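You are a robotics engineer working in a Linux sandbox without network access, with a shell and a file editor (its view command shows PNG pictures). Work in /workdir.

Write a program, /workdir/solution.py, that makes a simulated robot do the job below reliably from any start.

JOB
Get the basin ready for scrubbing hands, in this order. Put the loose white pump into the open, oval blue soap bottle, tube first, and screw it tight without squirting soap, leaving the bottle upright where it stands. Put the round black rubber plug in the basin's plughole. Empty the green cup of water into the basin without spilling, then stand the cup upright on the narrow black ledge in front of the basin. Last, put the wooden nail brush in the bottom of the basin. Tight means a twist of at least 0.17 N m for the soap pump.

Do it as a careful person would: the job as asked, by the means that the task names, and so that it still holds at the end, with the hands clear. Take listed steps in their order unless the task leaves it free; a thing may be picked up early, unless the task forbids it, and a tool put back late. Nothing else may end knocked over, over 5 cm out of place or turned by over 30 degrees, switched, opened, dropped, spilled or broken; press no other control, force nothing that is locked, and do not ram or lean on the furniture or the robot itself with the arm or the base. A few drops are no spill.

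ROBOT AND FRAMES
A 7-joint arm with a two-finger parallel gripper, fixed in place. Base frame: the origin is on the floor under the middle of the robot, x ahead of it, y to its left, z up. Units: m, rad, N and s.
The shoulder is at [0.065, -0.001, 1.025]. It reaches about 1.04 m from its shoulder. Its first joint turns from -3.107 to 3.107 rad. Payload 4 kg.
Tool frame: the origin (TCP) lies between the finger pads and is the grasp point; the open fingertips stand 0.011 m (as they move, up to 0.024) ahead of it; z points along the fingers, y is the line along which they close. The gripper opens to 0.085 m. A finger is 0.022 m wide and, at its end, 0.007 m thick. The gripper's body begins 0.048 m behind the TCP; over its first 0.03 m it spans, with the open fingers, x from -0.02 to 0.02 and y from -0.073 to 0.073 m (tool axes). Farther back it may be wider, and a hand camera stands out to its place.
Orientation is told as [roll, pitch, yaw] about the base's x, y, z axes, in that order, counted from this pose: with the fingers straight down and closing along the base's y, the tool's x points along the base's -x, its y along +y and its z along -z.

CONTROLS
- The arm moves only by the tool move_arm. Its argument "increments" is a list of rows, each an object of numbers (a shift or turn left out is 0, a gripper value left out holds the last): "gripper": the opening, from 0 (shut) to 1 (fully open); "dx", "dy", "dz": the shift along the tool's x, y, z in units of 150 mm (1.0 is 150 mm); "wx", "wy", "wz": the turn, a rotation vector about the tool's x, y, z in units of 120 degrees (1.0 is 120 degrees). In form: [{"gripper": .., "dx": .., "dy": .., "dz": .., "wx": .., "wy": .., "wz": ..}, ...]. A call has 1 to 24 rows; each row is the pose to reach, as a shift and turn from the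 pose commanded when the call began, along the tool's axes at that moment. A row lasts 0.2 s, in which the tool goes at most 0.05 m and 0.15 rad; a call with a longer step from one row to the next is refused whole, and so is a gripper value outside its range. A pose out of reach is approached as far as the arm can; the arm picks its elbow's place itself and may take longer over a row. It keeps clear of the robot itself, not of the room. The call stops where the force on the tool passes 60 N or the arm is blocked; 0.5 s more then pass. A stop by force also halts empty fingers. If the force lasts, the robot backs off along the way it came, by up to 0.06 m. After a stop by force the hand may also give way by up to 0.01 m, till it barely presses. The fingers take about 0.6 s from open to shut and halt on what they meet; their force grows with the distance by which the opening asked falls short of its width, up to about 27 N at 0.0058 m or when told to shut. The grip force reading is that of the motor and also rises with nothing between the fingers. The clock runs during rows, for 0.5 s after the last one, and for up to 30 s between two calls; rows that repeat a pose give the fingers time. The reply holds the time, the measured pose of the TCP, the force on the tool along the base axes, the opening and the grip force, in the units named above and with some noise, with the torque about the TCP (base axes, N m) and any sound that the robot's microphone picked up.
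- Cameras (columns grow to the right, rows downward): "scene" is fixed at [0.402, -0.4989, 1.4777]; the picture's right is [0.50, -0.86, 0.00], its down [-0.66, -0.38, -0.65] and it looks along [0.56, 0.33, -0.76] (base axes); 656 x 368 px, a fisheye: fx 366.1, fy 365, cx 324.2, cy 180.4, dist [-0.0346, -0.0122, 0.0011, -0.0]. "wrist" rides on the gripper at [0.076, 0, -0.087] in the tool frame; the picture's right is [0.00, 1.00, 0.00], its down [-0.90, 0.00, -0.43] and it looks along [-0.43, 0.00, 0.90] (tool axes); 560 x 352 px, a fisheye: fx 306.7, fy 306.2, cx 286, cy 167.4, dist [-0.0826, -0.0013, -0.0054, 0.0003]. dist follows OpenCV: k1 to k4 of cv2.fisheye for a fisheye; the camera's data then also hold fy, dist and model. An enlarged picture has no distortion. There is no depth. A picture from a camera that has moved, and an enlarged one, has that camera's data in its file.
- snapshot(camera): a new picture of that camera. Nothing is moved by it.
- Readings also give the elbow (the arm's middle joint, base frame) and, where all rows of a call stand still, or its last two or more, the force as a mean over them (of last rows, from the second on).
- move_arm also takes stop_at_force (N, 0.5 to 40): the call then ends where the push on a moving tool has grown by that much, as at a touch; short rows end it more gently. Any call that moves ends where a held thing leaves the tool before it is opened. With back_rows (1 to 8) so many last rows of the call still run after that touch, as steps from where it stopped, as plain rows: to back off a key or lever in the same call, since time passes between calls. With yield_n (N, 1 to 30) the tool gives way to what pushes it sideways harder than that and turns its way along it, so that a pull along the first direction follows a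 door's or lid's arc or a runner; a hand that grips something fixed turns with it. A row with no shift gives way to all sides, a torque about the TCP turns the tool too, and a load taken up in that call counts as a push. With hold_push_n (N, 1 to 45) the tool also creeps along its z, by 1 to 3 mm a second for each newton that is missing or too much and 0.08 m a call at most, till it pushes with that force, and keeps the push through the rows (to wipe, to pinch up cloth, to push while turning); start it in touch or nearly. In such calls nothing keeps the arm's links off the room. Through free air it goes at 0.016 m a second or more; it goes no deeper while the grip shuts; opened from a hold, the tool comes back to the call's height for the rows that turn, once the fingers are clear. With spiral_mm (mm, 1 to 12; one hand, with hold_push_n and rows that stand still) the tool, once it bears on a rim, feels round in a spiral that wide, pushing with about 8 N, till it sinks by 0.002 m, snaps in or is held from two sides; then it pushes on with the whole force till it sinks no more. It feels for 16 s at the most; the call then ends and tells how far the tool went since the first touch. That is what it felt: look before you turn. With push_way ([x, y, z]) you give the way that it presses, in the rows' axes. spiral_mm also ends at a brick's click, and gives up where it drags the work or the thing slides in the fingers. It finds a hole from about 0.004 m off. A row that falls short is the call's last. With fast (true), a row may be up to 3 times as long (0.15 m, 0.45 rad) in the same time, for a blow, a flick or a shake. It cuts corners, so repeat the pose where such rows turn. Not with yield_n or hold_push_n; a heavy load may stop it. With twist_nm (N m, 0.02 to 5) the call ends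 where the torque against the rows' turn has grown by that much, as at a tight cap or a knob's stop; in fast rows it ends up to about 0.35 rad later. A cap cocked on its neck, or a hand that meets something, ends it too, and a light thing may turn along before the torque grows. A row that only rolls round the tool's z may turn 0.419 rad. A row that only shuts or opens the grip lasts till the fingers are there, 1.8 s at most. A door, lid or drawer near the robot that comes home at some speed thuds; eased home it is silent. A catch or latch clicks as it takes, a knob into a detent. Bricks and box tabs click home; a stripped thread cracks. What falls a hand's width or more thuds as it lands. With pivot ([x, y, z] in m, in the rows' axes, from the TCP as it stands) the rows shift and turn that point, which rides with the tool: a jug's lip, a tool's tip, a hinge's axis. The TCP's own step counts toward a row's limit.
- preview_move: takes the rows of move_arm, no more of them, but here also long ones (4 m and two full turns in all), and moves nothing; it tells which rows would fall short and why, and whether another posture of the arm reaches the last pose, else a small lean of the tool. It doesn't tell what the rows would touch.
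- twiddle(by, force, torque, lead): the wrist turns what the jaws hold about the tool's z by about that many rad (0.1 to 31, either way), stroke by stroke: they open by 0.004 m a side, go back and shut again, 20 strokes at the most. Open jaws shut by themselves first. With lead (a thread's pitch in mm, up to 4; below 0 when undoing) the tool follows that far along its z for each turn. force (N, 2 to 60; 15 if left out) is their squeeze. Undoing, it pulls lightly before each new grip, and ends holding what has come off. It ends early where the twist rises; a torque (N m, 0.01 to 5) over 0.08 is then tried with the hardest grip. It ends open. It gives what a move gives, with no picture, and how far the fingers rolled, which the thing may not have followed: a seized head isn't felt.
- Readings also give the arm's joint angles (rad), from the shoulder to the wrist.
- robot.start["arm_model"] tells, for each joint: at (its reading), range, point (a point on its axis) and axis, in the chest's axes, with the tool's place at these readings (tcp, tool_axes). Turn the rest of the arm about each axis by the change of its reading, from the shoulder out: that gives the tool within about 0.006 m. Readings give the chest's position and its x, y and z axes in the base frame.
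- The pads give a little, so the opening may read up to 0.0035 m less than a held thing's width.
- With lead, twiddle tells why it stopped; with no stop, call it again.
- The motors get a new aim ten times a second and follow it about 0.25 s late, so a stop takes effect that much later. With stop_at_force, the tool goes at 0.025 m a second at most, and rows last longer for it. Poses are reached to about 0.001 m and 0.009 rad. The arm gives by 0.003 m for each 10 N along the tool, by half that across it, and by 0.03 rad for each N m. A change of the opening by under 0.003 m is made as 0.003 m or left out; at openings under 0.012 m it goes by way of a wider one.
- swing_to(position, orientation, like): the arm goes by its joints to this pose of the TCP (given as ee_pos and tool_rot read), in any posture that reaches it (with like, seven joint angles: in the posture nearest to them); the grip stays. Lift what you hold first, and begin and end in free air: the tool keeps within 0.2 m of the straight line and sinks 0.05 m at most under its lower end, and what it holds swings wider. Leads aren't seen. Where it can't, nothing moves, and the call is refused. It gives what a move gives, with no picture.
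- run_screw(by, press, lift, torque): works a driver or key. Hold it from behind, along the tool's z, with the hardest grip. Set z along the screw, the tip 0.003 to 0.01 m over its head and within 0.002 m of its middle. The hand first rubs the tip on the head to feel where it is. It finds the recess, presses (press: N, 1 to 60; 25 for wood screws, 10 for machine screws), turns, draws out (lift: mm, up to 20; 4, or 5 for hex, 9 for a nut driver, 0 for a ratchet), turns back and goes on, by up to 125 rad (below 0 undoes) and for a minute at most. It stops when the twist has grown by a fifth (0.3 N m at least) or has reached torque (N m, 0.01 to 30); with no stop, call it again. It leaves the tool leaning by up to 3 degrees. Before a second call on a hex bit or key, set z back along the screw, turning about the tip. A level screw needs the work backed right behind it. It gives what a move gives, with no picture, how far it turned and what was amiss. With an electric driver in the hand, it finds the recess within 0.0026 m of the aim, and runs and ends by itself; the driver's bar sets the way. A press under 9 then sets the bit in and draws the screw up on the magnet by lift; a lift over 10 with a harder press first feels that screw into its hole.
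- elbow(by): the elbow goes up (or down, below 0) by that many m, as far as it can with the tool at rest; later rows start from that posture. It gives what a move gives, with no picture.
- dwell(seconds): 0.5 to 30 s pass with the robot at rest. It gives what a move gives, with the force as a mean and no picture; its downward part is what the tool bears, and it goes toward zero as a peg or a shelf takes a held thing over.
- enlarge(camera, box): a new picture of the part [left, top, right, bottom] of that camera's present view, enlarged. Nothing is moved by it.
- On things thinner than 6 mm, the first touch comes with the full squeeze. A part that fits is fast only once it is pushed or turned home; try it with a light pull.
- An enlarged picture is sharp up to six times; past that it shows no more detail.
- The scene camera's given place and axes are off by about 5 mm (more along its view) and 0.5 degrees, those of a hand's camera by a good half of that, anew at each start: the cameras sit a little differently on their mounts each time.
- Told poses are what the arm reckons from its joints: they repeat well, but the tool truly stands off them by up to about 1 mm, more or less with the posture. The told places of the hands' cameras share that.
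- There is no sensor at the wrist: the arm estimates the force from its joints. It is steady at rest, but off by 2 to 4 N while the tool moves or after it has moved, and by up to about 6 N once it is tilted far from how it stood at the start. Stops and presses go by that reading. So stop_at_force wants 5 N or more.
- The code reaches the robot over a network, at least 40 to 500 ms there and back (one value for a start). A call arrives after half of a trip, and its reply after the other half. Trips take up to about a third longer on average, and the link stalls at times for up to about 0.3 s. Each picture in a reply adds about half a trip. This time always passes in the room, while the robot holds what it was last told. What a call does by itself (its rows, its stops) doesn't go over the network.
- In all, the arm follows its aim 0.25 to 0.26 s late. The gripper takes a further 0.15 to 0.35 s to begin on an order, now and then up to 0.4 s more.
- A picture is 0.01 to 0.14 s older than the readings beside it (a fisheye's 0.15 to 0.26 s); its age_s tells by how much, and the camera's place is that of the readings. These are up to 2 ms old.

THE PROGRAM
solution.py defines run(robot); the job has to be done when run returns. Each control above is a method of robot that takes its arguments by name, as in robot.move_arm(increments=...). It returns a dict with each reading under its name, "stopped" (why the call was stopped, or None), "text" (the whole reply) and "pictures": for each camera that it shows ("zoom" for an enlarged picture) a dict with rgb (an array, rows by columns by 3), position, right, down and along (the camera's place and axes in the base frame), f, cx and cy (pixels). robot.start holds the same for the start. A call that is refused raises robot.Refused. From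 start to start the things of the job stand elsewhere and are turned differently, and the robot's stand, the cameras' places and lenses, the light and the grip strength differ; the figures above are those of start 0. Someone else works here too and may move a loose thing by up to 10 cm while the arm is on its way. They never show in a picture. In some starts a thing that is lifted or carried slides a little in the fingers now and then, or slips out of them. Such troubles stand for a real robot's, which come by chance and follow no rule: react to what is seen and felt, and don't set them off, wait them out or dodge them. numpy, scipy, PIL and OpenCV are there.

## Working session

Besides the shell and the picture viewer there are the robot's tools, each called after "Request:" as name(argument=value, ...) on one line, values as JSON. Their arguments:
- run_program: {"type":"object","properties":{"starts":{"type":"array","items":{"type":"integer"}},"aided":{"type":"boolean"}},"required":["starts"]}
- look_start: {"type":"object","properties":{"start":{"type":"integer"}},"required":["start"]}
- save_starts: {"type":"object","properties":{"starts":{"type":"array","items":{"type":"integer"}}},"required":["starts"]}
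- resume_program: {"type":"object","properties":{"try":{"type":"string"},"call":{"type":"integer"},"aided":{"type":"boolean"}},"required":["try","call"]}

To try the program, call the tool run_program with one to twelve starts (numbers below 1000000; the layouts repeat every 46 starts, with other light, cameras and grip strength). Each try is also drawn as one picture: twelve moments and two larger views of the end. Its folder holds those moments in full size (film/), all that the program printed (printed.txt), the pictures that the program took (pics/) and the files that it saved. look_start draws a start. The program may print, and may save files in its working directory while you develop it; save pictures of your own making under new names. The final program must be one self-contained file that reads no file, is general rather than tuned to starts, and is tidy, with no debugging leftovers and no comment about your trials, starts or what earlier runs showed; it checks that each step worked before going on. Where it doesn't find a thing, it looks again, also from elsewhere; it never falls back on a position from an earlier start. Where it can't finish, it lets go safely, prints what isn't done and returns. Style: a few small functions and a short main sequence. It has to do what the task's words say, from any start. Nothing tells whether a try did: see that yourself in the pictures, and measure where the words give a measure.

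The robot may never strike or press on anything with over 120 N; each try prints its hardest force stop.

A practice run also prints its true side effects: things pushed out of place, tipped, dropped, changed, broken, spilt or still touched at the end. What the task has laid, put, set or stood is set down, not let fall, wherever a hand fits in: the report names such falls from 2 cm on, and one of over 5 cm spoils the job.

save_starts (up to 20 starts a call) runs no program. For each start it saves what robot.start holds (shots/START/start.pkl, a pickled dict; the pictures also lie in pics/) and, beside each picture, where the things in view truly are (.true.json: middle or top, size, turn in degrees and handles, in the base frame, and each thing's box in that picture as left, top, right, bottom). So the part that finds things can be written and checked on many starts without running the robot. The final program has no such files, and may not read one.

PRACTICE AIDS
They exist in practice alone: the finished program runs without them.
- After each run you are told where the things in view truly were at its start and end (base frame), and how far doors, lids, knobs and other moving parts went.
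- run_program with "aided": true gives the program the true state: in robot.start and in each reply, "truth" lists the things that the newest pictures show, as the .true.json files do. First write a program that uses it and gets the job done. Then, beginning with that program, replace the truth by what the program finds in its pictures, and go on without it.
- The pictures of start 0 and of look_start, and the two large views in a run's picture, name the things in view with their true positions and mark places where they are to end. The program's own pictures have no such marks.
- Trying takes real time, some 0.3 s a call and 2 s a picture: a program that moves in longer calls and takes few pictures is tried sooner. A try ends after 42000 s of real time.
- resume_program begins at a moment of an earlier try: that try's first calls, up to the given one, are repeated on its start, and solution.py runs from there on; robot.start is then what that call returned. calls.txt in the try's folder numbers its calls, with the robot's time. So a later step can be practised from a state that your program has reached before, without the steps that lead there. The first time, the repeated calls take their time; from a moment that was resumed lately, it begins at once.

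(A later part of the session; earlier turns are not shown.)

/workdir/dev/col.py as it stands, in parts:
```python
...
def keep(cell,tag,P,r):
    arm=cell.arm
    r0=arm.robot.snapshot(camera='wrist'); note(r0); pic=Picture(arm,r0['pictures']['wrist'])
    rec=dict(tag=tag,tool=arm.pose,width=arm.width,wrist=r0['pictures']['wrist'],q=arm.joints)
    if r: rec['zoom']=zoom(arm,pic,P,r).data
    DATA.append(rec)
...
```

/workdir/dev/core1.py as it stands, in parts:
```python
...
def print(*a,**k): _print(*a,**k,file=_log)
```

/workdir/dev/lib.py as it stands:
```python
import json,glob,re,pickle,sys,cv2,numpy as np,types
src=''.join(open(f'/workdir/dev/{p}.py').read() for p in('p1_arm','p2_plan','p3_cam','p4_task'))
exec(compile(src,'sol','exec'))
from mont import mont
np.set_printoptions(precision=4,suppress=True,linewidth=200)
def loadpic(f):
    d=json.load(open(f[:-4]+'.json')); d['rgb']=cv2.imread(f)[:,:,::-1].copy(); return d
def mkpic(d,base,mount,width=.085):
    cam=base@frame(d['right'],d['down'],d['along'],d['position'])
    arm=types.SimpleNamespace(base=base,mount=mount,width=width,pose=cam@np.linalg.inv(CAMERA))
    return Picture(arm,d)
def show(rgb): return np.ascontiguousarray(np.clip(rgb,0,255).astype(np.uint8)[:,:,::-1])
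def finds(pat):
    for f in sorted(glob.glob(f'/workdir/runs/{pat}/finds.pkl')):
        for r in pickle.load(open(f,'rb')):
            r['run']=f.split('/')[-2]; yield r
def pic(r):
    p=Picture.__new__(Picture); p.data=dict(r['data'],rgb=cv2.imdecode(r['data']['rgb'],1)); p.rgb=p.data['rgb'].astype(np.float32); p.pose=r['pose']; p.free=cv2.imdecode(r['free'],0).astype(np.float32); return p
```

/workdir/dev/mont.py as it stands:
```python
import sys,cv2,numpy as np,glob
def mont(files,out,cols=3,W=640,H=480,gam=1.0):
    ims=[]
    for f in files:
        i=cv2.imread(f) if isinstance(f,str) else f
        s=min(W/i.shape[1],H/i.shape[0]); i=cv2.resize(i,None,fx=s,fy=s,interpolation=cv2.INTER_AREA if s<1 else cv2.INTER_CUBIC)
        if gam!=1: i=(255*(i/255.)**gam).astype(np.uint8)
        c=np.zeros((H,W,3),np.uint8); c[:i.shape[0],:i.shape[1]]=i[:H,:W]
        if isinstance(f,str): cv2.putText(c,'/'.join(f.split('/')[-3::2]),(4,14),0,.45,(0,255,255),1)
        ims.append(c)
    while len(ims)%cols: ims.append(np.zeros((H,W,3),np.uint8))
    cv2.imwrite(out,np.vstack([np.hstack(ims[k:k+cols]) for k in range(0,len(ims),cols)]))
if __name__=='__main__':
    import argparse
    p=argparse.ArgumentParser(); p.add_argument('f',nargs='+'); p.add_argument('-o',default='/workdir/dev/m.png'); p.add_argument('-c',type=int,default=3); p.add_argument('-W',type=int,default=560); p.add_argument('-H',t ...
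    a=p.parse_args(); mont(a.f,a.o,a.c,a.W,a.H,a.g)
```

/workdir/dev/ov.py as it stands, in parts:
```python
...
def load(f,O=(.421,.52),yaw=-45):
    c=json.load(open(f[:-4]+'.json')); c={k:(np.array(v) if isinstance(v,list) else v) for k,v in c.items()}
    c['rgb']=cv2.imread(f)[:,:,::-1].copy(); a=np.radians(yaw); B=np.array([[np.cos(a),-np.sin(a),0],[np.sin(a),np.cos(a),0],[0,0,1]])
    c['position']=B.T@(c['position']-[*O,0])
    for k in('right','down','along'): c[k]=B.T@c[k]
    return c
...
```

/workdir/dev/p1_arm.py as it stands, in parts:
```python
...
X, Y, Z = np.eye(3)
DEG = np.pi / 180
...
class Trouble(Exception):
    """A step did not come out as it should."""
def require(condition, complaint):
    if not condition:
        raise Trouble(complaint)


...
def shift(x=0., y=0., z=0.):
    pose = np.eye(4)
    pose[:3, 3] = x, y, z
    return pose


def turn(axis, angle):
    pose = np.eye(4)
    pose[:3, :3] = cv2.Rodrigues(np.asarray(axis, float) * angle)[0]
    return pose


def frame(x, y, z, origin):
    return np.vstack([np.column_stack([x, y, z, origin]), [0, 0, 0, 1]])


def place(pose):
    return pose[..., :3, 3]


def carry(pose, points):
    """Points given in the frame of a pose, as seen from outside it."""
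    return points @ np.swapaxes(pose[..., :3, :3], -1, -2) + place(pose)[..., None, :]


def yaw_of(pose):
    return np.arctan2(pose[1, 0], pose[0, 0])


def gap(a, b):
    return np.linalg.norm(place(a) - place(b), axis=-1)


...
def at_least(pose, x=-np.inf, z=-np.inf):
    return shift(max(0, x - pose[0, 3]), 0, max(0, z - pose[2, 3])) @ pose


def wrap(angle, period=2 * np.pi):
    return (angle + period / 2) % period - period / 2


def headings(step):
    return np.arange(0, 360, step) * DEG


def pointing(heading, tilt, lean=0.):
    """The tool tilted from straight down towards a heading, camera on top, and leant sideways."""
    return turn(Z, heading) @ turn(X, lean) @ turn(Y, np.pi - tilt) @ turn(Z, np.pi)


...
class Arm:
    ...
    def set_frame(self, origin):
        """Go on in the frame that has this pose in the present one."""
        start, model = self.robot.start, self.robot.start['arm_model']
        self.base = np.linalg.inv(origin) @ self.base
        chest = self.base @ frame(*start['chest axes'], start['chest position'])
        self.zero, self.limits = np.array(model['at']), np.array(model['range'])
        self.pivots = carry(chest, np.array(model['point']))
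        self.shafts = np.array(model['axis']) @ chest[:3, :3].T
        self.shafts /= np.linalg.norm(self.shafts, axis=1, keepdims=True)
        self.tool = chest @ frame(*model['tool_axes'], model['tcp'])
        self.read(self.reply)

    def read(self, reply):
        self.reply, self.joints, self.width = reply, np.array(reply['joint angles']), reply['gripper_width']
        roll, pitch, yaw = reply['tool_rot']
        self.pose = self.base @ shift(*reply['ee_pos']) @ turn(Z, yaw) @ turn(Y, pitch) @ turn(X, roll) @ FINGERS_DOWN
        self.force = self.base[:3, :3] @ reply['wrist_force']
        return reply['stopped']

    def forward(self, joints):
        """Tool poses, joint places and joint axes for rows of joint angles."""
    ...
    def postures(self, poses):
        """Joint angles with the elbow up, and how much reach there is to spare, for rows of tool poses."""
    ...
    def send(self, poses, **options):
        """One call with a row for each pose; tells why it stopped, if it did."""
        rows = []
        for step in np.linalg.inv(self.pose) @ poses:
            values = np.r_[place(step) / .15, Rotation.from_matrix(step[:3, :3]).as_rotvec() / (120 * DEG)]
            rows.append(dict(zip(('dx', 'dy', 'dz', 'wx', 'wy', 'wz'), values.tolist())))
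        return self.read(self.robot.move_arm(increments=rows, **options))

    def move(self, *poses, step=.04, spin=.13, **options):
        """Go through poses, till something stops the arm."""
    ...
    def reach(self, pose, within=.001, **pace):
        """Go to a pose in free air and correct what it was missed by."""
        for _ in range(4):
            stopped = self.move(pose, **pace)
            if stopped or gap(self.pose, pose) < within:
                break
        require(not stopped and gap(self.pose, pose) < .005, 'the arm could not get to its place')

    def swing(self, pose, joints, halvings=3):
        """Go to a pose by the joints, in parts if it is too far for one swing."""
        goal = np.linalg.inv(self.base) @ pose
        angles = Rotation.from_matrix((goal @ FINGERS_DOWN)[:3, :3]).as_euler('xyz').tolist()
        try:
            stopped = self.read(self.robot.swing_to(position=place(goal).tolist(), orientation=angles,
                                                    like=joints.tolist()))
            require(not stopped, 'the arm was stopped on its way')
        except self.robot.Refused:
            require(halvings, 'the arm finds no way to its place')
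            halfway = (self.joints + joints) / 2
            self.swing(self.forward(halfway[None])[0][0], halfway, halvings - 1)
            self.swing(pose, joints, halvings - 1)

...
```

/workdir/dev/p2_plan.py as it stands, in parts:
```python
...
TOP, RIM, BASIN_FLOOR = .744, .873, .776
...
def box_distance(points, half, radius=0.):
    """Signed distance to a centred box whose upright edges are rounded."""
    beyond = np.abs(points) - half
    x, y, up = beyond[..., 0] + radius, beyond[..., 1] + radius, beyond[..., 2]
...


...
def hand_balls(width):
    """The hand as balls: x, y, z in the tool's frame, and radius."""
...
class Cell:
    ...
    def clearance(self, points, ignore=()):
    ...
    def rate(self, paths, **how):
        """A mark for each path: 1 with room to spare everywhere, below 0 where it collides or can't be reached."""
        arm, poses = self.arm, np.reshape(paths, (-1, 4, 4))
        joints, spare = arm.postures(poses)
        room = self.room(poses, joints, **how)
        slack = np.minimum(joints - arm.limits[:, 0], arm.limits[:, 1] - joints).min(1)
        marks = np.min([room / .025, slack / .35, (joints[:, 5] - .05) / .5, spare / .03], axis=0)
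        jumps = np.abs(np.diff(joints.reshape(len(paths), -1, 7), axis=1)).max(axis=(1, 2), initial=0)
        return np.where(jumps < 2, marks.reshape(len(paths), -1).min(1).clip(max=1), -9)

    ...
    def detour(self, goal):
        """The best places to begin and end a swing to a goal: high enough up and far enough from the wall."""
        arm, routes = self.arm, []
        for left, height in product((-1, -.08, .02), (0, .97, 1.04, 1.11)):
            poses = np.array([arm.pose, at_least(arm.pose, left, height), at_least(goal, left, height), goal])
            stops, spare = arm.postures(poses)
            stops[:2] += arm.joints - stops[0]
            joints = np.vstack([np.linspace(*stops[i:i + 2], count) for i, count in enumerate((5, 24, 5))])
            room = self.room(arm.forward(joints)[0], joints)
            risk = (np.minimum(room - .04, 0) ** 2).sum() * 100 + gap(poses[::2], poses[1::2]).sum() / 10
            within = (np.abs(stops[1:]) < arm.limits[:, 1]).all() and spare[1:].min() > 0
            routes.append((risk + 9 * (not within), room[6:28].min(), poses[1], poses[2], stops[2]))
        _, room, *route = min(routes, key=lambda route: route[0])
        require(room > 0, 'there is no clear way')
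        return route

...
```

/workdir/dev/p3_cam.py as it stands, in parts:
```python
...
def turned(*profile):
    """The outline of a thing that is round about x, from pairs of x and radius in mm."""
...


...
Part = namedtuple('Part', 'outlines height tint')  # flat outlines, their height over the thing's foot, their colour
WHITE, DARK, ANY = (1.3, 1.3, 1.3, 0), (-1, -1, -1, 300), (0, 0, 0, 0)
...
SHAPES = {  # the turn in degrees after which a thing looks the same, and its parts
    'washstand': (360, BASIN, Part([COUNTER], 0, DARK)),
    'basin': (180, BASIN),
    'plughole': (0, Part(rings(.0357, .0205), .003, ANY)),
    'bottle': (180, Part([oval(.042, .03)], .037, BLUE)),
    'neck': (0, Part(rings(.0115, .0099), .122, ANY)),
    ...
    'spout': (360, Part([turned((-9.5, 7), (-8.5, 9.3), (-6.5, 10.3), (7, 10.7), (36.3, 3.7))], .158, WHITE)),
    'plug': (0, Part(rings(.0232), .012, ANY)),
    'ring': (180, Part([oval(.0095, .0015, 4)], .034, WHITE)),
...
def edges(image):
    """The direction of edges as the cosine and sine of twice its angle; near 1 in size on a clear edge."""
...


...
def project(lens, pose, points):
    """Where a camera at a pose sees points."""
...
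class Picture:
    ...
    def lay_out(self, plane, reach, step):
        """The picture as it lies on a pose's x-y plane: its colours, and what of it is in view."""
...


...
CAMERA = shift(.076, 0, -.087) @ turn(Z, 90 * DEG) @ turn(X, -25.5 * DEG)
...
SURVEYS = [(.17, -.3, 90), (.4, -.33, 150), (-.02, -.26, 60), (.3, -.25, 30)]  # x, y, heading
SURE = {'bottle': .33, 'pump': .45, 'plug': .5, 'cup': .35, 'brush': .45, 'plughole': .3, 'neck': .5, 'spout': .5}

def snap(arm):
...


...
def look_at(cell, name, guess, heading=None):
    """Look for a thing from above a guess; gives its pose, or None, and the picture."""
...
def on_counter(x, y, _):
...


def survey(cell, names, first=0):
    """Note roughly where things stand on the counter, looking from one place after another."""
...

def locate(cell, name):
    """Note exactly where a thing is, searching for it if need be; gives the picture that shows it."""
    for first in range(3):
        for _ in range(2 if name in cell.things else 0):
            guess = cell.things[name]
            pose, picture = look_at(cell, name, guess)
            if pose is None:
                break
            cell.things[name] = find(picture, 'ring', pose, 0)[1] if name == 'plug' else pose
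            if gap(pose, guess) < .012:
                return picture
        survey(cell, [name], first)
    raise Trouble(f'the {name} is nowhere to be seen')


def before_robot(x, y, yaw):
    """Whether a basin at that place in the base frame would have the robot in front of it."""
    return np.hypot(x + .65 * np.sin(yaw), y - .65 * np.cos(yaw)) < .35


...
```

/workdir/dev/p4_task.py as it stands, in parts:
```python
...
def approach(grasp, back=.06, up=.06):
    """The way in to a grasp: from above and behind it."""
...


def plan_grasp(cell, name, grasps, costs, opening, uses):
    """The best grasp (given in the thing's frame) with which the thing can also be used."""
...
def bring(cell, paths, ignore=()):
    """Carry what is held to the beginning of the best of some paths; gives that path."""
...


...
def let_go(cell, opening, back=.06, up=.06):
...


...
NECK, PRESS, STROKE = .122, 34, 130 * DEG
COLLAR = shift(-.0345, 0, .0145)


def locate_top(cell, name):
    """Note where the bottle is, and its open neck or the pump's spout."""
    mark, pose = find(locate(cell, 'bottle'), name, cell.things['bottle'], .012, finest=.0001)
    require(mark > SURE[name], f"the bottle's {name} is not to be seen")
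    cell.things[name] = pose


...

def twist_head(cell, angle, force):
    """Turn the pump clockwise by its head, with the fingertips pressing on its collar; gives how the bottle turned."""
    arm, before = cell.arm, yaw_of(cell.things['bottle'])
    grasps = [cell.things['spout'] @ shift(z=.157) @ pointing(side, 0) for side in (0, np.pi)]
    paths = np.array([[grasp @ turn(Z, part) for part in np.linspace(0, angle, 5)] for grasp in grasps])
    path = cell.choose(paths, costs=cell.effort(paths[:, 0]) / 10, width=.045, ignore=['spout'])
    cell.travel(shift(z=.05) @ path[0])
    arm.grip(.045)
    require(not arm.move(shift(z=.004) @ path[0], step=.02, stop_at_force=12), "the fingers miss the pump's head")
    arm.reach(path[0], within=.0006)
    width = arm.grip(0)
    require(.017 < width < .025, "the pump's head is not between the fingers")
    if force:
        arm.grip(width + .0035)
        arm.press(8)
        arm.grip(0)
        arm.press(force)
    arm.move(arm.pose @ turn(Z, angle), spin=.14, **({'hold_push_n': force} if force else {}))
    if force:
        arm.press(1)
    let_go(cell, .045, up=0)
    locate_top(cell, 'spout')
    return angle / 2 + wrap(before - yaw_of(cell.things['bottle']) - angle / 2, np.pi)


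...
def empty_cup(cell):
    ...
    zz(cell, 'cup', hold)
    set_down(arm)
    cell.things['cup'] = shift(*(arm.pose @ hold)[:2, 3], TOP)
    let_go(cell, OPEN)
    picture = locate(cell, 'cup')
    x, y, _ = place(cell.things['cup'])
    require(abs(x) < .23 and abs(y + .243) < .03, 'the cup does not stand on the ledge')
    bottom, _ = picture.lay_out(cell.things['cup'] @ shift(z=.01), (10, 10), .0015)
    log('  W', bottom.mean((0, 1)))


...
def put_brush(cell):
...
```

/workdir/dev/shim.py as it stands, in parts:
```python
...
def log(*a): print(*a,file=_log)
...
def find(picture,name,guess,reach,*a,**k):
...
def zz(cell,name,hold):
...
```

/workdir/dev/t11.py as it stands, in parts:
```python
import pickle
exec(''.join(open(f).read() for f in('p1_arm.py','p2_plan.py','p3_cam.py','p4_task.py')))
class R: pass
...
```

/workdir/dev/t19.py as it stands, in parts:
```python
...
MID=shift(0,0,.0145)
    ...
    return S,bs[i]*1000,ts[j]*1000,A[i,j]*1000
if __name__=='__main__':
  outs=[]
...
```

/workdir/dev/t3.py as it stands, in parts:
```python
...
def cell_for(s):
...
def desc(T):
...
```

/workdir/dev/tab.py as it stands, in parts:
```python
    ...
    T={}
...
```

```bash
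cd /workdir/dev && cat > t21.py <<'EOF'
import t3
from t3 import *
G={}
def take(cell,name,grasps,costs,opening,widths,uses):
    G.update(g=plan_grasp(cell,name,grasps,costs,opening,uses)); raise Done
t3.take=take
def info(c,P):
    a=c.arm; q,sp=a.postures(P); piv=a.forward(q)[1]; B=hand_balls(.085); H=carry(P,B[:,:3])
    body=(box_distance(H - a.pivots[1] + Z * .5, (.07, .07, .56), .07)-B[:,3])
    for i in range(len(P)): print(place(P[i]),q[i],'wrist r %.3f z %.3f'%(np.hypot(*(piv[i,5]-a.pivots[1])[:2]),piv[i,5,2]),'body %.3f'%body[i].min(),B[body[i].argmin()],H[i,body[i].argmin()]-a.pivots[1])
for s,x,y,w in((205,-.1795,-.2179,-28),(201,-.1879,-.1821,-22)):
    c=cell_for(s%46); c.things['brush']=shift(x,y,TOP)@turn(Z,w*DEG); c.things['spout']=c.things['bottle']; c.things.pop('pump'); c.things.pop('plug',0); c.things.pop('cup',0)
    try: put_brush(c)
    except Done: pass
    P=np.array(approach(c.things['brush']@G['g'])); print(s,'shoulder',c.arm.pivots[1],desc(P[-1]),P[-1][:3,:3]); info(c,P)
print(c.arm.limits.T)
print(sorted({tuple(cell_for(s).arm.pivots[1][:2].round(3).tolist()) for s in range(46)}))
EOF
python3 t21.py
```

```text
205 shoulder [ 0.116 -0.67   1.025] h340 t36 [[ 0.921 -0.389  0.025]
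 [-0.326 -0.732  0.598]
 [-0.215 -0.559 -0.801]]
[-0.181 -0.262  0.89 ] [1.726 0.489 0.    2.042 1.212 0.561 2.316] wrist r 0.378 z 1.139 body 0.268 [ 0.     0.    -0.31   0.044] [-0.305  0.223  0.114]
[-0.181 -0.262  0.86 ] [1.726 0.557 0.    2.067 1.359 0.535 2.144] wrist r 0.378 z 1.109 body 0.264 [ 0.     0.    -0.31   0.044] [-0.305  0.223  0.084]
[-0.181 -0.262  0.83 ] [1.726 0.63  0.    2.085 1.513 0.522 1.966] wrist r 0.378 z 1.079 body 0.263 [ 0.     0.    -0.31   0.044] [-0.305  0.223  0.054]
[-0.181 -0.244  0.806] [1.687 0.701 0.    2.06  1.629 0.507 1.873] wrist r 0.388 z 1.055 body 0.274 [ 0.     0.    -0.31   0.044] [-0.304  0.24   0.03 ]
[-0.18  -0.226  0.782] [1.65  0.771 0.    2.027 1.734 0.499 1.792] wrist r 0.399 z 1.031 body 0.284 [ 0.     0.    -0.31   0.044] [-0.303  0.258  0.006]
201 shoulder [ 0.068 -0.623  1.025] h346 t36 [[ 0.95  -0.311 -0.038]
 [-0.228 -0.769  0.598]
 [-0.215 -0.559 -0.801]]
[-0.167 -0.233  0.89 ] [1.613 0.376 0.    2.274 1.578 0.428 2.112] wrist r 0.306 z 1.139 body 0.194 [ 0.     0.    -0.31   0.044] [-0.223  0.205  0.114]
[-0.167 -0.233  0.86 ] [1.613 0.462 0.    2.304 1.827 0.443 1.838] wrist r 0.306 z 1.109 body 0.190 [ 0.     0.    -0.31   0.044] [-0.223  0.205  0.084]
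[-0.167 -0.233  0.83 ] [1.613 0.554 0.    2.326 2.04  0.483 1.6  ] wrist r 0.306 z 1.079 body 0.188 [ 0.     0.    -0.31   0.044] [-0.223  0.205  0.054]
[-0.168 -0.215  0.806] [1.573 0.639 0.    2.294 2.173 0.503 1.493] wrist r 0.319 z 1.055 body 0.201 [ 0.     0.    -0.31   0.044] [-0.224  0.222  0.03 ]
[-0.169 -0.197  0.782] [1.537 0.721 0.    2.255 2.275 0.523 1.416] wrist r 0.333 z 1.031 body 0.215 [ 0.     0.    -0.31   0.044] [-0.225  0.24   0.006]
[[-3.054 -2.199 -3.054  0.035 -3.054 -2.042 -3.054]
 [ 3.054  2.199  3.054  2.531  3.054  2.042  3.054]]
[(0.023, -0.621), (0.033, -0.675), (0.065, -0.718), (0.066, -0.677), (0.067, -0.721), (0.067, -0.72), (0.067, -0.671), (0.067, -0.67), (0.067, -0.623), (0.067, -0.601), (0.068, -0.673), (0.068, -0.623), (0.114, -0.618), (0.115, -0.769), (0.115, -0.669), (0.115, -0.628), (0.116, -0.727), (0.116, -0.67), (0.116, -0.628), (0.117, -0.721), (0.117, -0.671), (0.117, -0.62), (0.118, -0.725), (0.118, -0.724), (0.118, -0.722), (0.118, -0.674), (0.118, -0.673), (0.118, -0.672), (0.118, -0.626), (0.118, -0.622), (0.164, -0.668), (0.166, -0.669), (0.167, -0.67), (0.167, -0.62), (0.168, -0.724), (0.168, -0.672), (0.168, -0.671), (0.168, -0.622)]
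```

View /workdir/runs/030_start205/film.png

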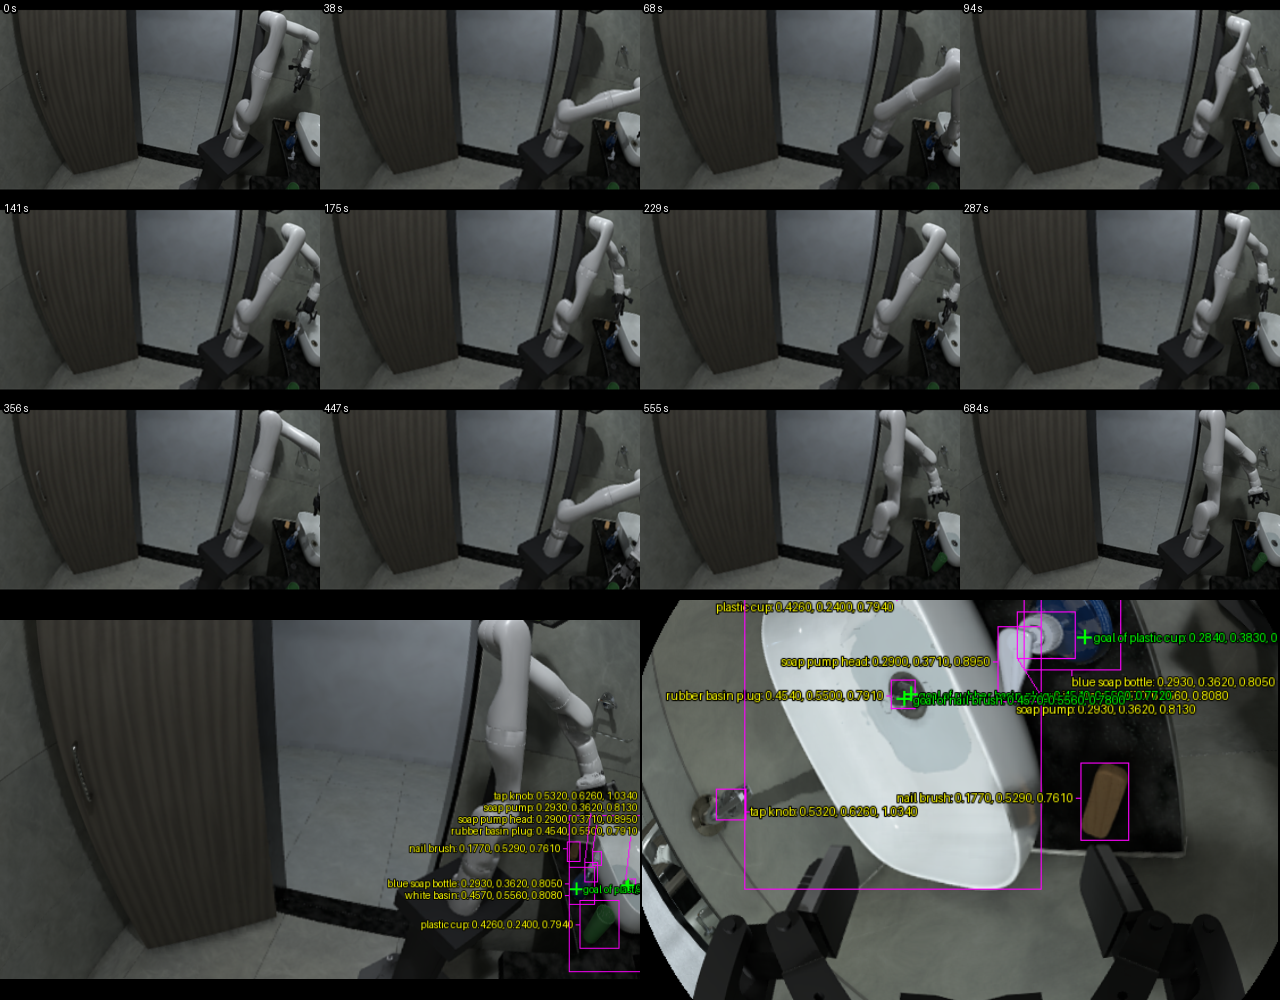

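```bash
cd /workdir/dev && cat > t22.py <<'EOF'
from lib import *
outs=[]
for r in finds('030*'):
    f=r['finds'][0]
    if f['name']=='cup' and 'look_at' in r['where'] and f['mark']>.4:
        p=pic(r); b,_=p.lay_out(f['found']@shift(z=.01),(10,10),.0015); m=np.median(b.reshape(-1,3),0)
        print(r['run'],r['where'],round(f['mark'],2),m.round(),(m[1]/m.sum()).round(2)); outs.append(show(255*(p.rgb/255)**.6))
mont(outs,'m.png',4,300,300)
print('survey marks')
import collections
D=collections.defaultdict(list)
for r in finds('030*'):
    for f in r['finds']:
        if f['true'] is not None:
            good=np.hypot(*(place(f['found'])-place(f['true']))[:2])<.02
            D[(r['where'].split('<')[0],f['name'],bool(good))].append(round(float(f['mark']),2))
for k in sorted(D): print(k,len(D[k]),sorted(D[k])[:6] if k[2] else sorted(D[k])[-6:])
EOF
python3 t22.py
```

```text
030_start201 look_at<locate<take<empty_ 0.77 [55. 57. 55.] 0.34
030_start201 look_at<locate<empty_cup 0.79 [ 5. 11.  4.] 0.53
030_start202 look_at<locate<take<empty_ 0.86 [58. 61. 61.] 0.34
030_start202 look_at<locate<empty_cup 0.82 [ 8. 15.  8.] 0.48
030_start204 look_at<locate<take<empty_ 0.77 [37. 41. 43.] 0.34
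030_start204 look_at<locate<empty_cup 0.89 [ 6. 15.  7.] 0.52
030_start205 look_at<locate<take<empty_ 0.84 [51. 57. 56.] 0.34
030_start205 look_at<locate<empty_cup 0.85 [ 6. 13.  6.] 0.52
survey marks
('find_washstand', 'washstand', True) 6 [0.26, 0.36, 0.38, 0.45, 0.5, 0.51]
('get_bearings', 'basin', True) 6 [0.6, 0.67, 0.67, 0.69, 0.73, 0.75]
('look_at', 'bottle', False) 5 [0.22, 0.22, 0.22, 0.22, 0.23]
('look_at', 'bottle', True) 53 [0.16, 0.17, 0.17, 0.2, 0.22, 0.22]
('look_at', 'brush', False) 1 [0.33]
('look_at', 'brush', True) 14 [0.76, 0.78, 0.79, 0.79, 0.79, 0.79]
('look_at', 'cup', True) 8 [0.77, 0.77, 0.79, 0.82, 0.84, 0.85]
('look_at', 'neck', True) 10 [0.87, 0.94, 0.95, 0.96, 0.99, 1.0]
('look_at', 'plug', True) 8 [0.73, 0.81, 1.15, 1.19, 1.22, 1.23]
('look_at', 'plughole', True) 24 [0.7, 0.71, 0.71, 0.71, 0.72, 0.76]
('look_at', 'pump', True) 10 [0.61, 0.66, 0.66, 0.7, 0.74, 0.74]
('look_at', 'ring', True) 8 [0.3, 0.33, 0.37, 0.42, 0.49, 0.52]
('look_at', 'spout', True) 28 [0.58, 0.6, 0.62, 0.64, 0.64, 0.7]
('still_there', 'brush', False) 1 [0.15]
('still_there', 'brush', True) 8 [0.61, 0.61, 0.66, 0.71, 0.74, 0.79]
('still_there', 'cup', True) 12 [0.69, 0.77, 0.8, 0.8, 0.8, 0.8]
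('still_there', 'plug', True) 12 [1.1, 1.19, 1.24, 1.28, 1.29, 1.32]
('still_there', 'pump', True) 24 [0.69, 0.73, 0.73, 0.73, 0.75, 0.75]
('survey', 'bottle', False) 4 [0.29, 0.3, 0.31, 0.31]
('survey', 'bottle', True) 23 [0.38, 0.39, 0.4, 0.4, 0.4, 0.41]
('survey', 'brush', True) 29 [0.66, 0.67, 0.69, 0.69, 0.75, 0.75]
('survey', 'cup', True) 18 [0.64, 0.64, 0.66, 0.66, 0.67, 0.67]
('survey', 'plug', True) 14 [1.11, 1.14, 1.17, 1.17, 1.2, 1.23]
('survey', 'pump', True) 10 [0.66, 0.7, 0.73, 0.74, 0.74, 0.75]
```

View /workdir/dev/m.png

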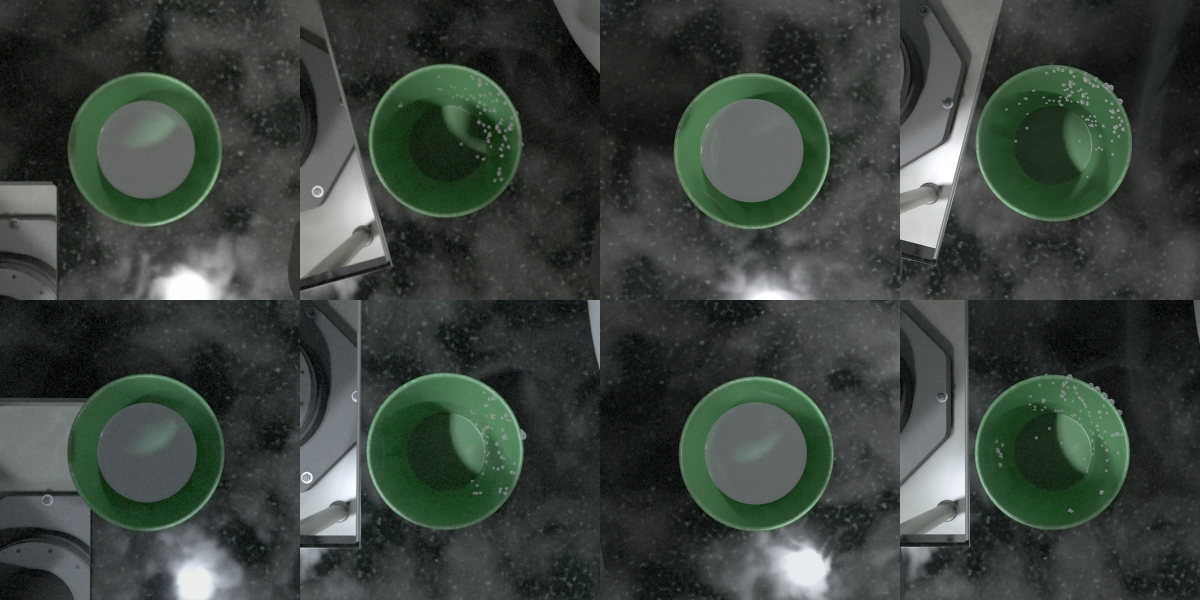

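```bash
cd /workdir/dev && cat > t23.py <<'EOF'
from lib import *
import lib
R=[r for r in finds('030*') if 'look_at' in r['where'] and r['finds'][0]['name']=='bottle']
out=[]
for r in R:
    p=pic(r); f=r['finds'][0]; T=f['true']; g=shift(*place(f['guess']))
    res={n:find(p,n,g,.03,finest=.0001) for n in('neck','spout')}
    n=max(res,key=lambda n:res[n][0]); P=res[n][1]
    m,B=find(p,'bottle',shift(*place(P)),.002,finest=.0004)
    line='%s neck %.2f spout %.2f err %s | bottle %.2f %3.0f'%(r['run'],res['neck'][0],res['spout'][0],((place(P)-place(T))[:2]*1000).round(1),m,wrap(yaw_of(B)-yaw_of(T),np.pi)/DEG)
    if n=='spout':
        o=SHAPES['spout'][1].outlines[0]; px=project(p.data,p.pose,carry(P,np.c_[o,np.full(len(o),.158)]))
        m0=np.zeros_like(p.free); cv2.fillPoly(m0,[px.astype(np.int32)],1); p.free*=1-cv2.dilate(m0,np.ones((15,15)))
        m,B=find(p,'bottle',shift(*place(P)),.002,finest=.0004); line+=' masked %.2f %3.0f'%(m,wrap(yaw_of(B)-yaw_of(T),np.pi)/DEG)
    print(line)
EOF
python3 t23.py
```

```text
030_start200 neck 1.15 spout 0.26 err [-1.2 -0.8] | bottle 0.61  -2
030_start200 neck 0.95 spout 0.27 err [-1.2 -0.8] | bottle 0.62  -2
030_start200 neck 0.28 spout 0.75 err [-0.6  0.2] | bottle 0.46   1 masked 0.45   1
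030_start200 neck 0.36 spout 0.74 err [-0.8 -0.1] | bottle 0.28 -10 masked 0.39  -1
030_start200 neck 0.28 spout 0.74 err [-1.2 -0.2] | bottle 0.41  -1 masked 0.40  -1
030_start200 neck 0.31 spout 0.75 err [-1.3 -0.1] | bottle 0.41  -1 masked 0.39  -1
030_start200 neck 0.36 spout 0.74 err [-1.1 -0.1] | bottle 0.28 -11 masked 0.39  -1
030_start200 neck 0.32 spout 0.75 err [-1.1  0. ] | bottle 0.43  -1 masked 0.41  -2
030_start200 neck 0.29 spout 0.75 err [-1.1  0. ] | bottle 0.43  -1 masked 0.41  -1
030_start200 neck 0.36 spout 0.74 err [-1.1 -0.1] | bottle 0.29 -11 masked 0.40  -1
030_start200 neck 0.35 spout 0.75 err [-0.9  0.1] | bottle 0.42  -1 masked 0.41  -1
030_start200 neck 0.33 spout 0.75 err [-1.  -0.1] | bottle 0.41  -1 masked 0.40  -1
030_start200 neck 0.35 spout 0.75 err [-0.9 -0.2] | bottle 0.29 -11 masked 0.40   1
030_start200 neck 0.31 spout 0.75 err [-1.3 -0.1] | bottle 0.42   1 masked 0.40  -1
030_start201 neck 1.07 spout 0.24 err [-0.1 -1. ] | bottle 0.71  -1
030_start201 neck 0.99 spout 0.18 err [-0.5 -1.1] | bottle 0.70  -1
030_start201 neck 1.09 spout 0.25 err [-0.5 -1.2] | bottle 0.70  -1
030_start201 neck 0.25 spout 0.73 err [ 0.5 -1.6] | bottle 0.45   0 masked 0.43   0
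030_start201 neck 0.33 spout 0.72 err [-0.8 -1. ] | bottle 0.43  -1 masked 0.41  -1
030_start201 neck 0.27 spout 0.72 err [ 0.8 -1.3] | bottle 0.46  -2 masked 0.41  -2
030_start201 neck 0.39 spout 0.71 err [-0.7 -1.8] | bottle 0.43  -0 masked 0.40  -0
030_start201 neck 0.33 spout 0.58 err [-0.1  0.3] | bottle 0.49   2 masked 0.46   2
030_start201 neck 0.35 spout 0.70 err [ 0.4 -1.9] | bottle 0.46  -1 masked 0.43  -1
030_start201 neck 0.30 spout 0.62 err [ 0.3 -0. ] | bottle 0.44   2 masked 0.41   1
030_start202 neck 1.17 spout 0.21 err [0.  0.4] | bottle 0.75  -2
030_start202 neck 1.04 spout 0.17 err [0.  0.7] | bottle 0.74  -2
030_start202 neck 0.43 spout 0.74 err [1.  0.2] | bottle 0.51   0 masked 0.47   0
030_start202 neck 0.31 spout 0.75 err [-0.2  1.1] | bottle 0.55  -2 masked 0.50  -2
030_start202 neck 0.35 spout 0.74 err [-0.3  0.9] | bottle 0.54  -2 masked 0.52  -2
030_start202 neck 0.32 spout 0.63 err [0.1 0.8] | bottle 0.54  -2 masked 0.51  -2
030_start202 neck 0.28 spout 0.73 err [0.9 0.6] | bottle 0.58  -2 masked 0.51  -2
030_start202 neck 0.36 spout 0.75 err [1.1 0.1] | bottle 0.59  -2 masked 0.53  -2
030_start202 neck 0.37 spout 0.73 err [-1.1  0.6] | bottle 0.47   0 masked 0.44   0
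030_start202 neck 0.29 spout 0.75 err [ 0.9 -0.5] | bottle 0.53  -2 masked 0.48  -2
030_start203 neck 1.15 spout 0.25 err [-0.8  0.9] | bottle 0.71  -2
030_start203 neck 0.87 spout 0.26 err [-1.3  1.4] | bottle 0.70  -2
030_start203 neck 1.11 spout 0.25 err [-0.7  0.7] | bottle 0.69  -1
030_start203 neck 1.14 spout 0.22 err [-1.2  1.2] | bottle 0.74  -1
030_start203 neck 0.93 spout 0.24 err [-0.8  1. ] | bottle 0.70  -1
030_start203 neck 1.12 spout 0.21 err [-0.9  0.9] | bottle 0.74  -1
030_start204 neck 1.15 spout 0.23 err [1.  1.2] | bottle 0.73   1
030_start204 neck 0.95 spout 0.19 err [1.1 1.4] | bottle 0.78  -1
030_start204 neck 0.35 spout 0.73 err [0.7 1.5] | bottle 0.52  -2 masked 0.48  -2
030_start204 neck 0.23 spout 0.73 err [0.5 1.4] | bottle 0.55  -0 masked 0.47  -0
030_start204 neck 0.34 spout 0.71 err [0.9 1.1] | bottle 0.58  -1 masked 0.55  -1
030_start204 neck 0.26 spout 0.75 err [0.4 1.7] | bottle 0.61  -2 masked 0.55  -2
030_start204 neck 0.32 spout 0.70 err [-0.2  1.6] | bottle 0.54  -0 masked 0.48  -0
030_start204 neck 0.36 spout 0.71 err [1.4 1.6] | bottle 0.50   0 masked 0.45   2
030_start204 neck 0.37 spout 0.60 err [0.7 2.8] | bottle 0.56   0 masked 0.51   0
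030_start205 neck 1.16 spout 0.21 err [1.5 0.3] | bottle 0.73  -1
030_start205 neck 1.01 spout 0.16 err [1.5 0. ] | bottle 0.76   0
030_start205 neck 0.37 spout 0.75 err [1.  0.3] | bottle 0.55   1 masked 0.51   1
030_start205 neck 0.32 spout 0.74 err [1.1 0.2] | bottle 0.53  -1 masked 0.47  -1
030_start205 neck 0.32 spout 0.75 err [ 0.4 -0.1] | bottle 0.56  -2 masked 0.51  -2
030_start205 neck 0.36 spout 0.64 err [1.4 0.8] | bottle 0.56   1 masked 0.52   1
030_start205 neck 0.31 spout 0.72 err [ 2.1 -0.7] | bottle 0.52  -1 masked 0.44  -1
030_start205 neck 0.31 spout 0.70 err [ 0.  -1.3] | bottle 0.47   2 masked 0.42   2
030_start205 neck 0.32 spout 0.71 err [ 1.2 -0.2] | bottle 0.58   1 masked 0.53   1
```

```bash
cd /workdir/dev && python3 - <<'EOF'
def sub(f,a,b):
    s=open(f).read(); assert s.count(a)==1,(f,a,s.count(a)); open(f,'w').write(s.replace(a,b))
def between(f,a,b,new):
    s=open(f).read(); i=s.index(a); j=s.index(b,i); open(f,'w').write(s[:i]+new+s[j:])
# arm / plan
sub('p1_arm.py',"        self.base = np.linalg.inv(origin) @ self.base\n","        self.base, self.missed = np.linalg.inv(origin) @ self.base, []\n")
sub('p1_arm.py',"""        require(not stopped and gap(self.pose, pose) < .005, 'the arm could not get to its place')
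""","""        require(not stopped, 'the arm was stopped on its way')
        if gap(self.pose, pose) > .005:
            self.missed.append(pose)
            raise Trouble('the arm cannot get to its place')
""")
sub('p2_plan.py',"""        marks = np.min([room / .025, slack / .35, (joints[:, 5] - .05) / .5, spare / .03], axis=0)
""","""        unlike = [gap(poses, pose) * 5 + np.linalg.norm(poses - pose, axis=(1, 2)) / 2 for pose in arm.missed]
        marks = np.min([room / .025, slack / .35, (joints[:, 5] - .05) / .5, spare / .03, *unlike], axis=0)
""")
sub('p2_plan.py',"""            within = (np.abs(stops[1:]) < arm.limits[:, 1]).all() and spare[1:].min() > 0
""","""            within = ((np.abs(stops[1:]) < arm.limits[:, 1] - .03).all() and spare[1:].min() > 0
                      and np.abs(stops[::2] - stops[1::2]).max() < 1.5)
""")
# cam
sub('p3_cam.py',"""    'plug': (0,""","""    'tube': (180, Part([turned((-10, 2.1), (10, 2.1))], 0, WHITE)),
    'plug': (0,""")
sub('p3_cam.py',"'neck': .5, 'spout': .5}","'neck': .6, 'spout': .45}")
between('p3_cam.py','def locate(','def before_robot','''def locate(cell, name, detail=None):
    """Note exactly where a thing is, by itself or by a detail, searching if need be; gives the picture of it."""
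    for first in range(3):
        for _ in range(2 if name in cell.things else 0):
            guess = cell.things[name]
            pose, picture = look_at(cell, detail or name, guess)
            if pose is None:
                break
            cell.things[name] = find(picture, 'ring', pose, 0)[1] if name == 'plug' else pose
            if gap(pose, guess) < .012:
                return picture
        survey(cell, [name], first)
    raise Trouble(f'the {detail or name} is nowhere to be seen')


''')
# task
between('p4_task.py','def locate_top','def twist_head','''def locate_bottle(cell, top):
    """Note where the bottle is by its top: its open neck or the pump's spout."""
    picture = locate(cell, 'bottle', top)
    cell.things[top] = cell.things['bottle']
    cell.things['bottle'] = find(picture, 'bottle', cell.things[top], 0)[1]


def pump_paths(cell, hold):
    """Ways down into the bottle's neck, each ending with the collar on the rim."""
    neck = shift(*place(cell.things['neck']) + Z * (NECK + .009))
    ends = [neck @ turn(Z, heading) @ turn(Y, 90 * DEG) @ np.linalg.inv(hold @ COLLAR) for heading in headings(10)]
    return np.array([[shift(z=z) @ end for z in (.125, .06, 0)] for end in ends])


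def slide(before, now, collar):
    """How the pump has slid between the pads, from how its parts have moved along it in two pictures.

    The collar's pose is that in the first picture, with y along the line on which the fingers close.
    """
    step, terms, moves = .0003, [(0, .1, 0)], [0]
    (foot, _, distance), = carry(np.linalg.inv(collar), place(before.pose)[None])
    for along, height, size, reach in PUMP_PARTS:
        plane = collar @ shift(along)
        patch, _ = before.lay_out(plane, np.array(size) // .3, step)
        field, _ = now.lay_out(now.pose @ np.linalg.inv(before.pose) @ plane, np.add(size, reach) // .3, step)
        marks = cv2.matchTemplate(np.dstack(edges(field)), np.dstack(edges(patch)), cv2.TM_CCORR_NORMED).max(0)
        moves.append((marks.argmax() - len(marks) // 2) * step)
        slant = (along + moves[-1] - foot) / distance
        terms.append((1, slant, slant * along - height * np.sign(distance)))
    forward, sideways, tilt = np.linalg.lstsq(terms, moves, rcond=None)[0]
    return shift(forward, 0, sideways) @ turn(Y, -tilt)


def take_pump(cell):
    options = list(product((40, 30, 50, 20, 10), (0, 12, -12, 24, -24), (0, 180)))
    grasps = np.array([COLLAR @ pointing(0, tilt * DEG, lean * DEG) @ turn(Z, flip * DEG) @ shift(z=-.0145)
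                       for tilt, lean, flip in options])
    costs = np.abs(np.subtract(options, (40, 0, 0))) @ [1 / 60, 1 / 50, 1 / 600]
    return take(cell, 'pump', grasps, costs, .048, (.024, .032), [lambda hold: pump_paths(cell, hold)])


def feel_for_neck(arm, seat):
    """Dab the collar on the rim, a little farther out each time, till it sinks over the neck."""
    for count in np.arange(50) % 25:
        above = shift(*carry(turn(Z, 2.4 * count), X[None] * .0009 * count ** .5)[0] + Z * .004) @ seat
        arm.send([at_least(arm.pose, z=above[2, 3]), above])
        require(arm.move(shift(z=-.022) @ above, step=.002, stop_at_force=8), 'the collar does not meet the neck')
        if seat[2, 3] - arm.pose[2, 3] > .0065:
            return
    raise Trouble('the collar does not go over the neck')


def insert_pump(cell):
    arm = cell.arm
    locate_bottle(cell, 'neck')
    hold = take_pump(cell)
    zz(cell, 'pump', hold)
    before, axis = snap(arm), hold[:3, 0]
    normal = np.cross(axis, Y) / np.linalg.norm(np.cross(axis, Y))
    collar = frame(axis, np.cross(normal, axis), normal, place(hold @ COLLAR))
    lying = arm.pose @ collar
    tube = find(before, 'tube', lying @ shift(.098), (.001, .007), sweep=12)[1]
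    bend = np.linalg.inv(lying)[1] @ tube[:, 3]
    arm.reach(shift(z=.03) @ arm.pose, within=.005, step=.01)
    arm.reach(shift(z=.2) @ arm.pose, within=.005)
    top, _, seat = bring(cell, pump_paths(cell, hold), ignore=['neck'])
    zz(cell, 'pump', hold)
    now = snap(arm)
    mark, neck = find(now, 'neck', cell.things['neck'], .012)
    require(mark > SURE['neck'] / 2 and gap(neck, cell.things['neck']) < .008, 'the bottle is not where it was')
    slid = slide(before, now, lying)
    log('  S bend %.1f' % (bend * 1000), place(slid) * 1000, 'tilt %.1f' % (slid[2, 0] / DEG))
    undo = collar @ np.linalg.inv(collar @ slid)
    arm.reach(top @ collar @ shift(y=-bend) @ np.linalg.inv(collar) @ undo)
    zz(cell, 'pump', np.linalg.inv(undo) @ hold)
    seat = seat @ undo
    require(not arm.move(shift(z=.04) @ seat, shift(z=.008) @ seat, step=.015, stop_at_force=10),
            'the tube does not go in')
    zz(cell, 'pump', np.linalg.inv(undo) @ hold)
    feel_for_neck(arm, seat)
    cell.things['spout'] = cell.things.pop('neck')
    let_go(cell, .05)


''')
sub('p4_task.py',"COLLAR = shift(-.0345, 0, .0145)\n","""COLLAR = shift(-.0345, 0, .0145)
PUMP_PARTS = [  # place beyond the collar's middle, height over the axis, half size in mm, how far it is sought in mm
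    (-.04, .005, (8, 11), (7, 1)), (-.022, .005, (8, 8), (7, 1)), (-.01, .011, (5, 11), (7, 1)),
    (.01, .011, (5, 11), (7, 1)), (.108, 0, (10, 10), (20, 4))]
""")
s=open('p4_task.py').read().replace("locate_top(cell, 'spout')","locate_bottle(cell, 'spout')"); open('p4_task.py','w').write(s)
sub('p4_task.py',"""    log('  W', bottom.mean((0, 1)))""","""    colour = np.median(bottom, axis=(0, 1))
    require(colour[1] > .4 * colour.sum(), 'there is still water in the cup')""")
EOF
cat > t24.py <<'EOF'
from lib import *
from t19 import truth,MID
for run,pairs in(('030_start201',((0,2),(3,5))),('030_start203',((0,2),(6,8))),('030_start205',((0,2),)),('030_start200',((0,2),)),('030_start202',((0,2),)),('030_start204',((0,2),)),('029_start100',((0,2),)),('029_start140',((2,4),))):
    Ks=[k for k in pickle.load(open(f'/workdir/runs/{run}/keep.pkl','rb')) if k['name']=='pump']
    for i,j in pairs:
      k0,k=Ks[i],Ks[j]; line='%s tilt %s'%(run,k['true']['pump']['tilt'])
      for kind in('wrist','zoom'):
        p0,p=[mkpic(q[kind],q['base'],q['mount'],q['width']) for q in(k0,k)]
        hold=k0['hold']; axis=hold[:3,0]; normal=np.cross(axis,Y); collar=frame(axis,np.cross(normal,axis),normal,place(hold@COLLAR)); lying=k0['tool']@collar
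        m,tube=find(p0,'tube',lying@shift(.098),(.001,.007),sweep=12); bend=np.linalg.inv(lying)[1]@tube[:,3]
        s=slide(p0,p,lying); sg=np.sign(carry(np.linalg.inv(lying),place(p0.pose)[None])[0,2])
        line+=' | bend %.1f (%.2f) a %.1f b %.1f th %.1f'%(bend*1000,m,s[0,3]*1000,sg*s[2,3]*1000,sg*s[2,0]/DEG)
        if kind=='wrist':
            m,n=find(p,'neck',k['things']['neck'],.012); line+=' neck %.2f %s'%(m,((place(n)-place(k['things']['neck']))[:2]*1000).round(1))
      print(line)
EOF
sed -i "s/^if __name__=='__main__':/if __name__=='__main__':/" t19.py; python3 t24.py
```

```text
030_start201 tilt 2 | bend 1.3 (0.65) a 2.1 b 9.2 th 5.3 neck 0.00 [6.3 7.4] | bend 1.3 (0.70) a -0.6 b -0.2 th -1.7
030_start201 tilt 0 | bend 1.7 (0.58) a 1.2 b 5.9 th 4.6 neck 0.00 [ 0.1 -8.7] | bend 1.7 (0.60) a -0.2 b 0.0 th 0.2
030_start203 tilt 1 | bend 3.0 (0.66) a -2.0 b 7.0 th -10.7 neck 0.35 [2.4 0.2] | bend 3.4 (0.67) a 0.1 b 0.4 th -0.3
030_start203 tilt 5 | bend 3.0 (0.61) a -1.9 b -5.3 th -4.4 neck 0.34 [1.5 0.3] | bend 3.0 (0.61) a -0.6 b 1.1 th 4.8
030_start205 tilt 2 | bend 1.7 (0.67) a -2.1 b -2.6 th -3.6 neck 0.36 [-1.7 -2.2] | bend 2.1 (0.69) a -1.3 b 1.3 th 1.9
030_start200 tilt 0 | bend 2.6 (0.66) a 0.1 b 0.4 th -0.3 neck 0.27 [ 1.9 -0.3] | bend 3.0 (0.64) a 0.1 b 0.4 th -0.4
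030_start202 tilt 0 | bend 3.0 (0.67) a 0.1 b 0.4 th -0.3 neck 0.08 [-5.5 13.3] | bend 3.0 (0.68) a 0.1 b 0.4 th -0.3
030_start204 tilt 1 | bend 6.0 (0.65) a -0.1 b 0.4 th -0.2 neck 0.34 [-0.2 -1.4] | bend 6.4 (0.66) a -0.1 b -0.6 th -1.6
029_start100 tilt 0 | bend 1.3 (0.60) a -1.7 b -1.4 th 1.9 neck 0.26 [2.1 2.5] | bend 1.7 (0.61) a 0.1 b 0.3 th -0.4
029_start140 tilt 1 | bend 0.9 (0.65) a 0.9 b 5.0 th 6.5 neck 0.06 [4.9 2.4] | bend 0.9 (0.66) a 0.1 b 0.4 th -0.3
```

```bash
cd /workdir/dev && python3 - <<'EOF'
exec(open('/workdir/dev/ed.py').read()) if 0 else None
open('ed.py','w').write('''def sub(f,a,b):
    s=open(f).read(); assert s.count(a)==1,(f,a,s.count(a)); open(f,'w').write(s.replace(a,b))
def between(f,a,b,new):
    s=open(f).read(); i=s.index(a); j=s.index(b,i); open(f,'w').write(s[:i]+new+s[j:])
''')
from ed import *
between('p4_task.py','def take_pump','def feel_for','''def take_pump(cell):
    options = list(product((40, 30, 50, 20, 10), (0, 12, -12)))
    grasps = np.array([COLLAR @ pointing(0, tilt * DEG, lean * DEG) @ shift(z=-.0145 - abs(lean) / 2500)
                       for tilt, lean in options])
    costs = np.abs(np.subtract(options, (40, 0))) @ [1 / 60, 1 / 20]
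    return take(cell, 'pump', grasps, costs, .048, (.024, .032), [lambda hold: pump_paths(cell, hold)])


''')
EOF
cat > t25.py <<'EOF'
import t3
from t3 import *
rng=np.random.default_rng(0)
def go(c):
    c.things['neck']=c.things['bottle']
    try: take_pump(c)
    except Done as e: return str(e)
c=cell_for(203%46); c.things['bottle']=shift(.027,-.239,TOP)@turn(Z,-20*DEG); c.things['pump']=shift(.049,-.213,TOP)@turn(Z,145*DEG)@shift(-.0125); print(go(c))
import collections
print(collections.Counter(go(cell_for(s)) for s in range(46)))
lens=c.arm.robot.start['pictures']['wrist']
for tilt in(10,20,30,40,50):
    hold=np.linalg.inv(COLLAR@pointing(0,tilt*DEG)@shift(z=-.0145)); print(tilt,project(lens,CAMERA,carry(hold,np.array([[-.08,0,.0145],[.076,0,.0145],[.096,0,.0145]]))).round().tolist())
for k in range(40):
    c=cell_for(k); d=rng.uniform(-.1,.1,2); P=shift(*d)@c.things['pump']
    pts=carry(P,np.array([[x,0,.012] for x in np.linspace(-.07,.07,8)]))
    if np.hypot(*d)>.1 or (c.clearance(pts,['pump'])<.012).any() or not on_counter(pts[:,0],pts[:,1]-.02,0).all(): continue
    c.things['pump']=P; print(k,place(P)[:2],go(c))
EOF
python3 t25.py
```

```text
h131 t51 [0 4]
Counter({'h161 t40 [7 4]': 14, 'h161 t29 [10  4]': 7, 'h161 t40 [10  4]': 4, 'h161 t40 [6 4]': 3, 'h161 t20 [7 4]': 3, 'h161 t40 [8 4]': 3, 'h161 t29 [9 4]': 2, 'h161 t29 [6 4]': 2, 'h161 t29 [8 4]': 2, 'h161 t20 [6 4]': 1, 'h161 t29 [7 4]': 1, 'h161 t40 [5 4]': 1, 'h161 t20 [2 4]': 1, 'h161 t40 [9 4]': 1, 'h161 t20 [4 4]': 1})
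10 [[286.0, 308.0], [286.0, -41.0], [286.0, -75.0]]
20 [[286.0, 317.0], [286.0, -22.0], [286.0, -52.0]]
30 [[286.0, 325.0], [286.0, -2.0], [286.0, -28.0]]
40 [[286.0, 331.0], [286.0, 19.0], [286.0, -3.0]]
50 [[286.0, 335.0], [286.0, 41.0], [286.0, 22.0]]
3 [ 0.089 -0.185] h161 t50 [2 4]
11 [ 0.102 -0.202] h165 t23 [3 4]
14 [ 0.105 -0.201] h161 t40 [7 4]
16 [-0.005 -0.187] NONE -0.87
32 [ 0.028 -0.197] NONE -0.22
39 [ 0.158 -0.239] NONE -0.59
```

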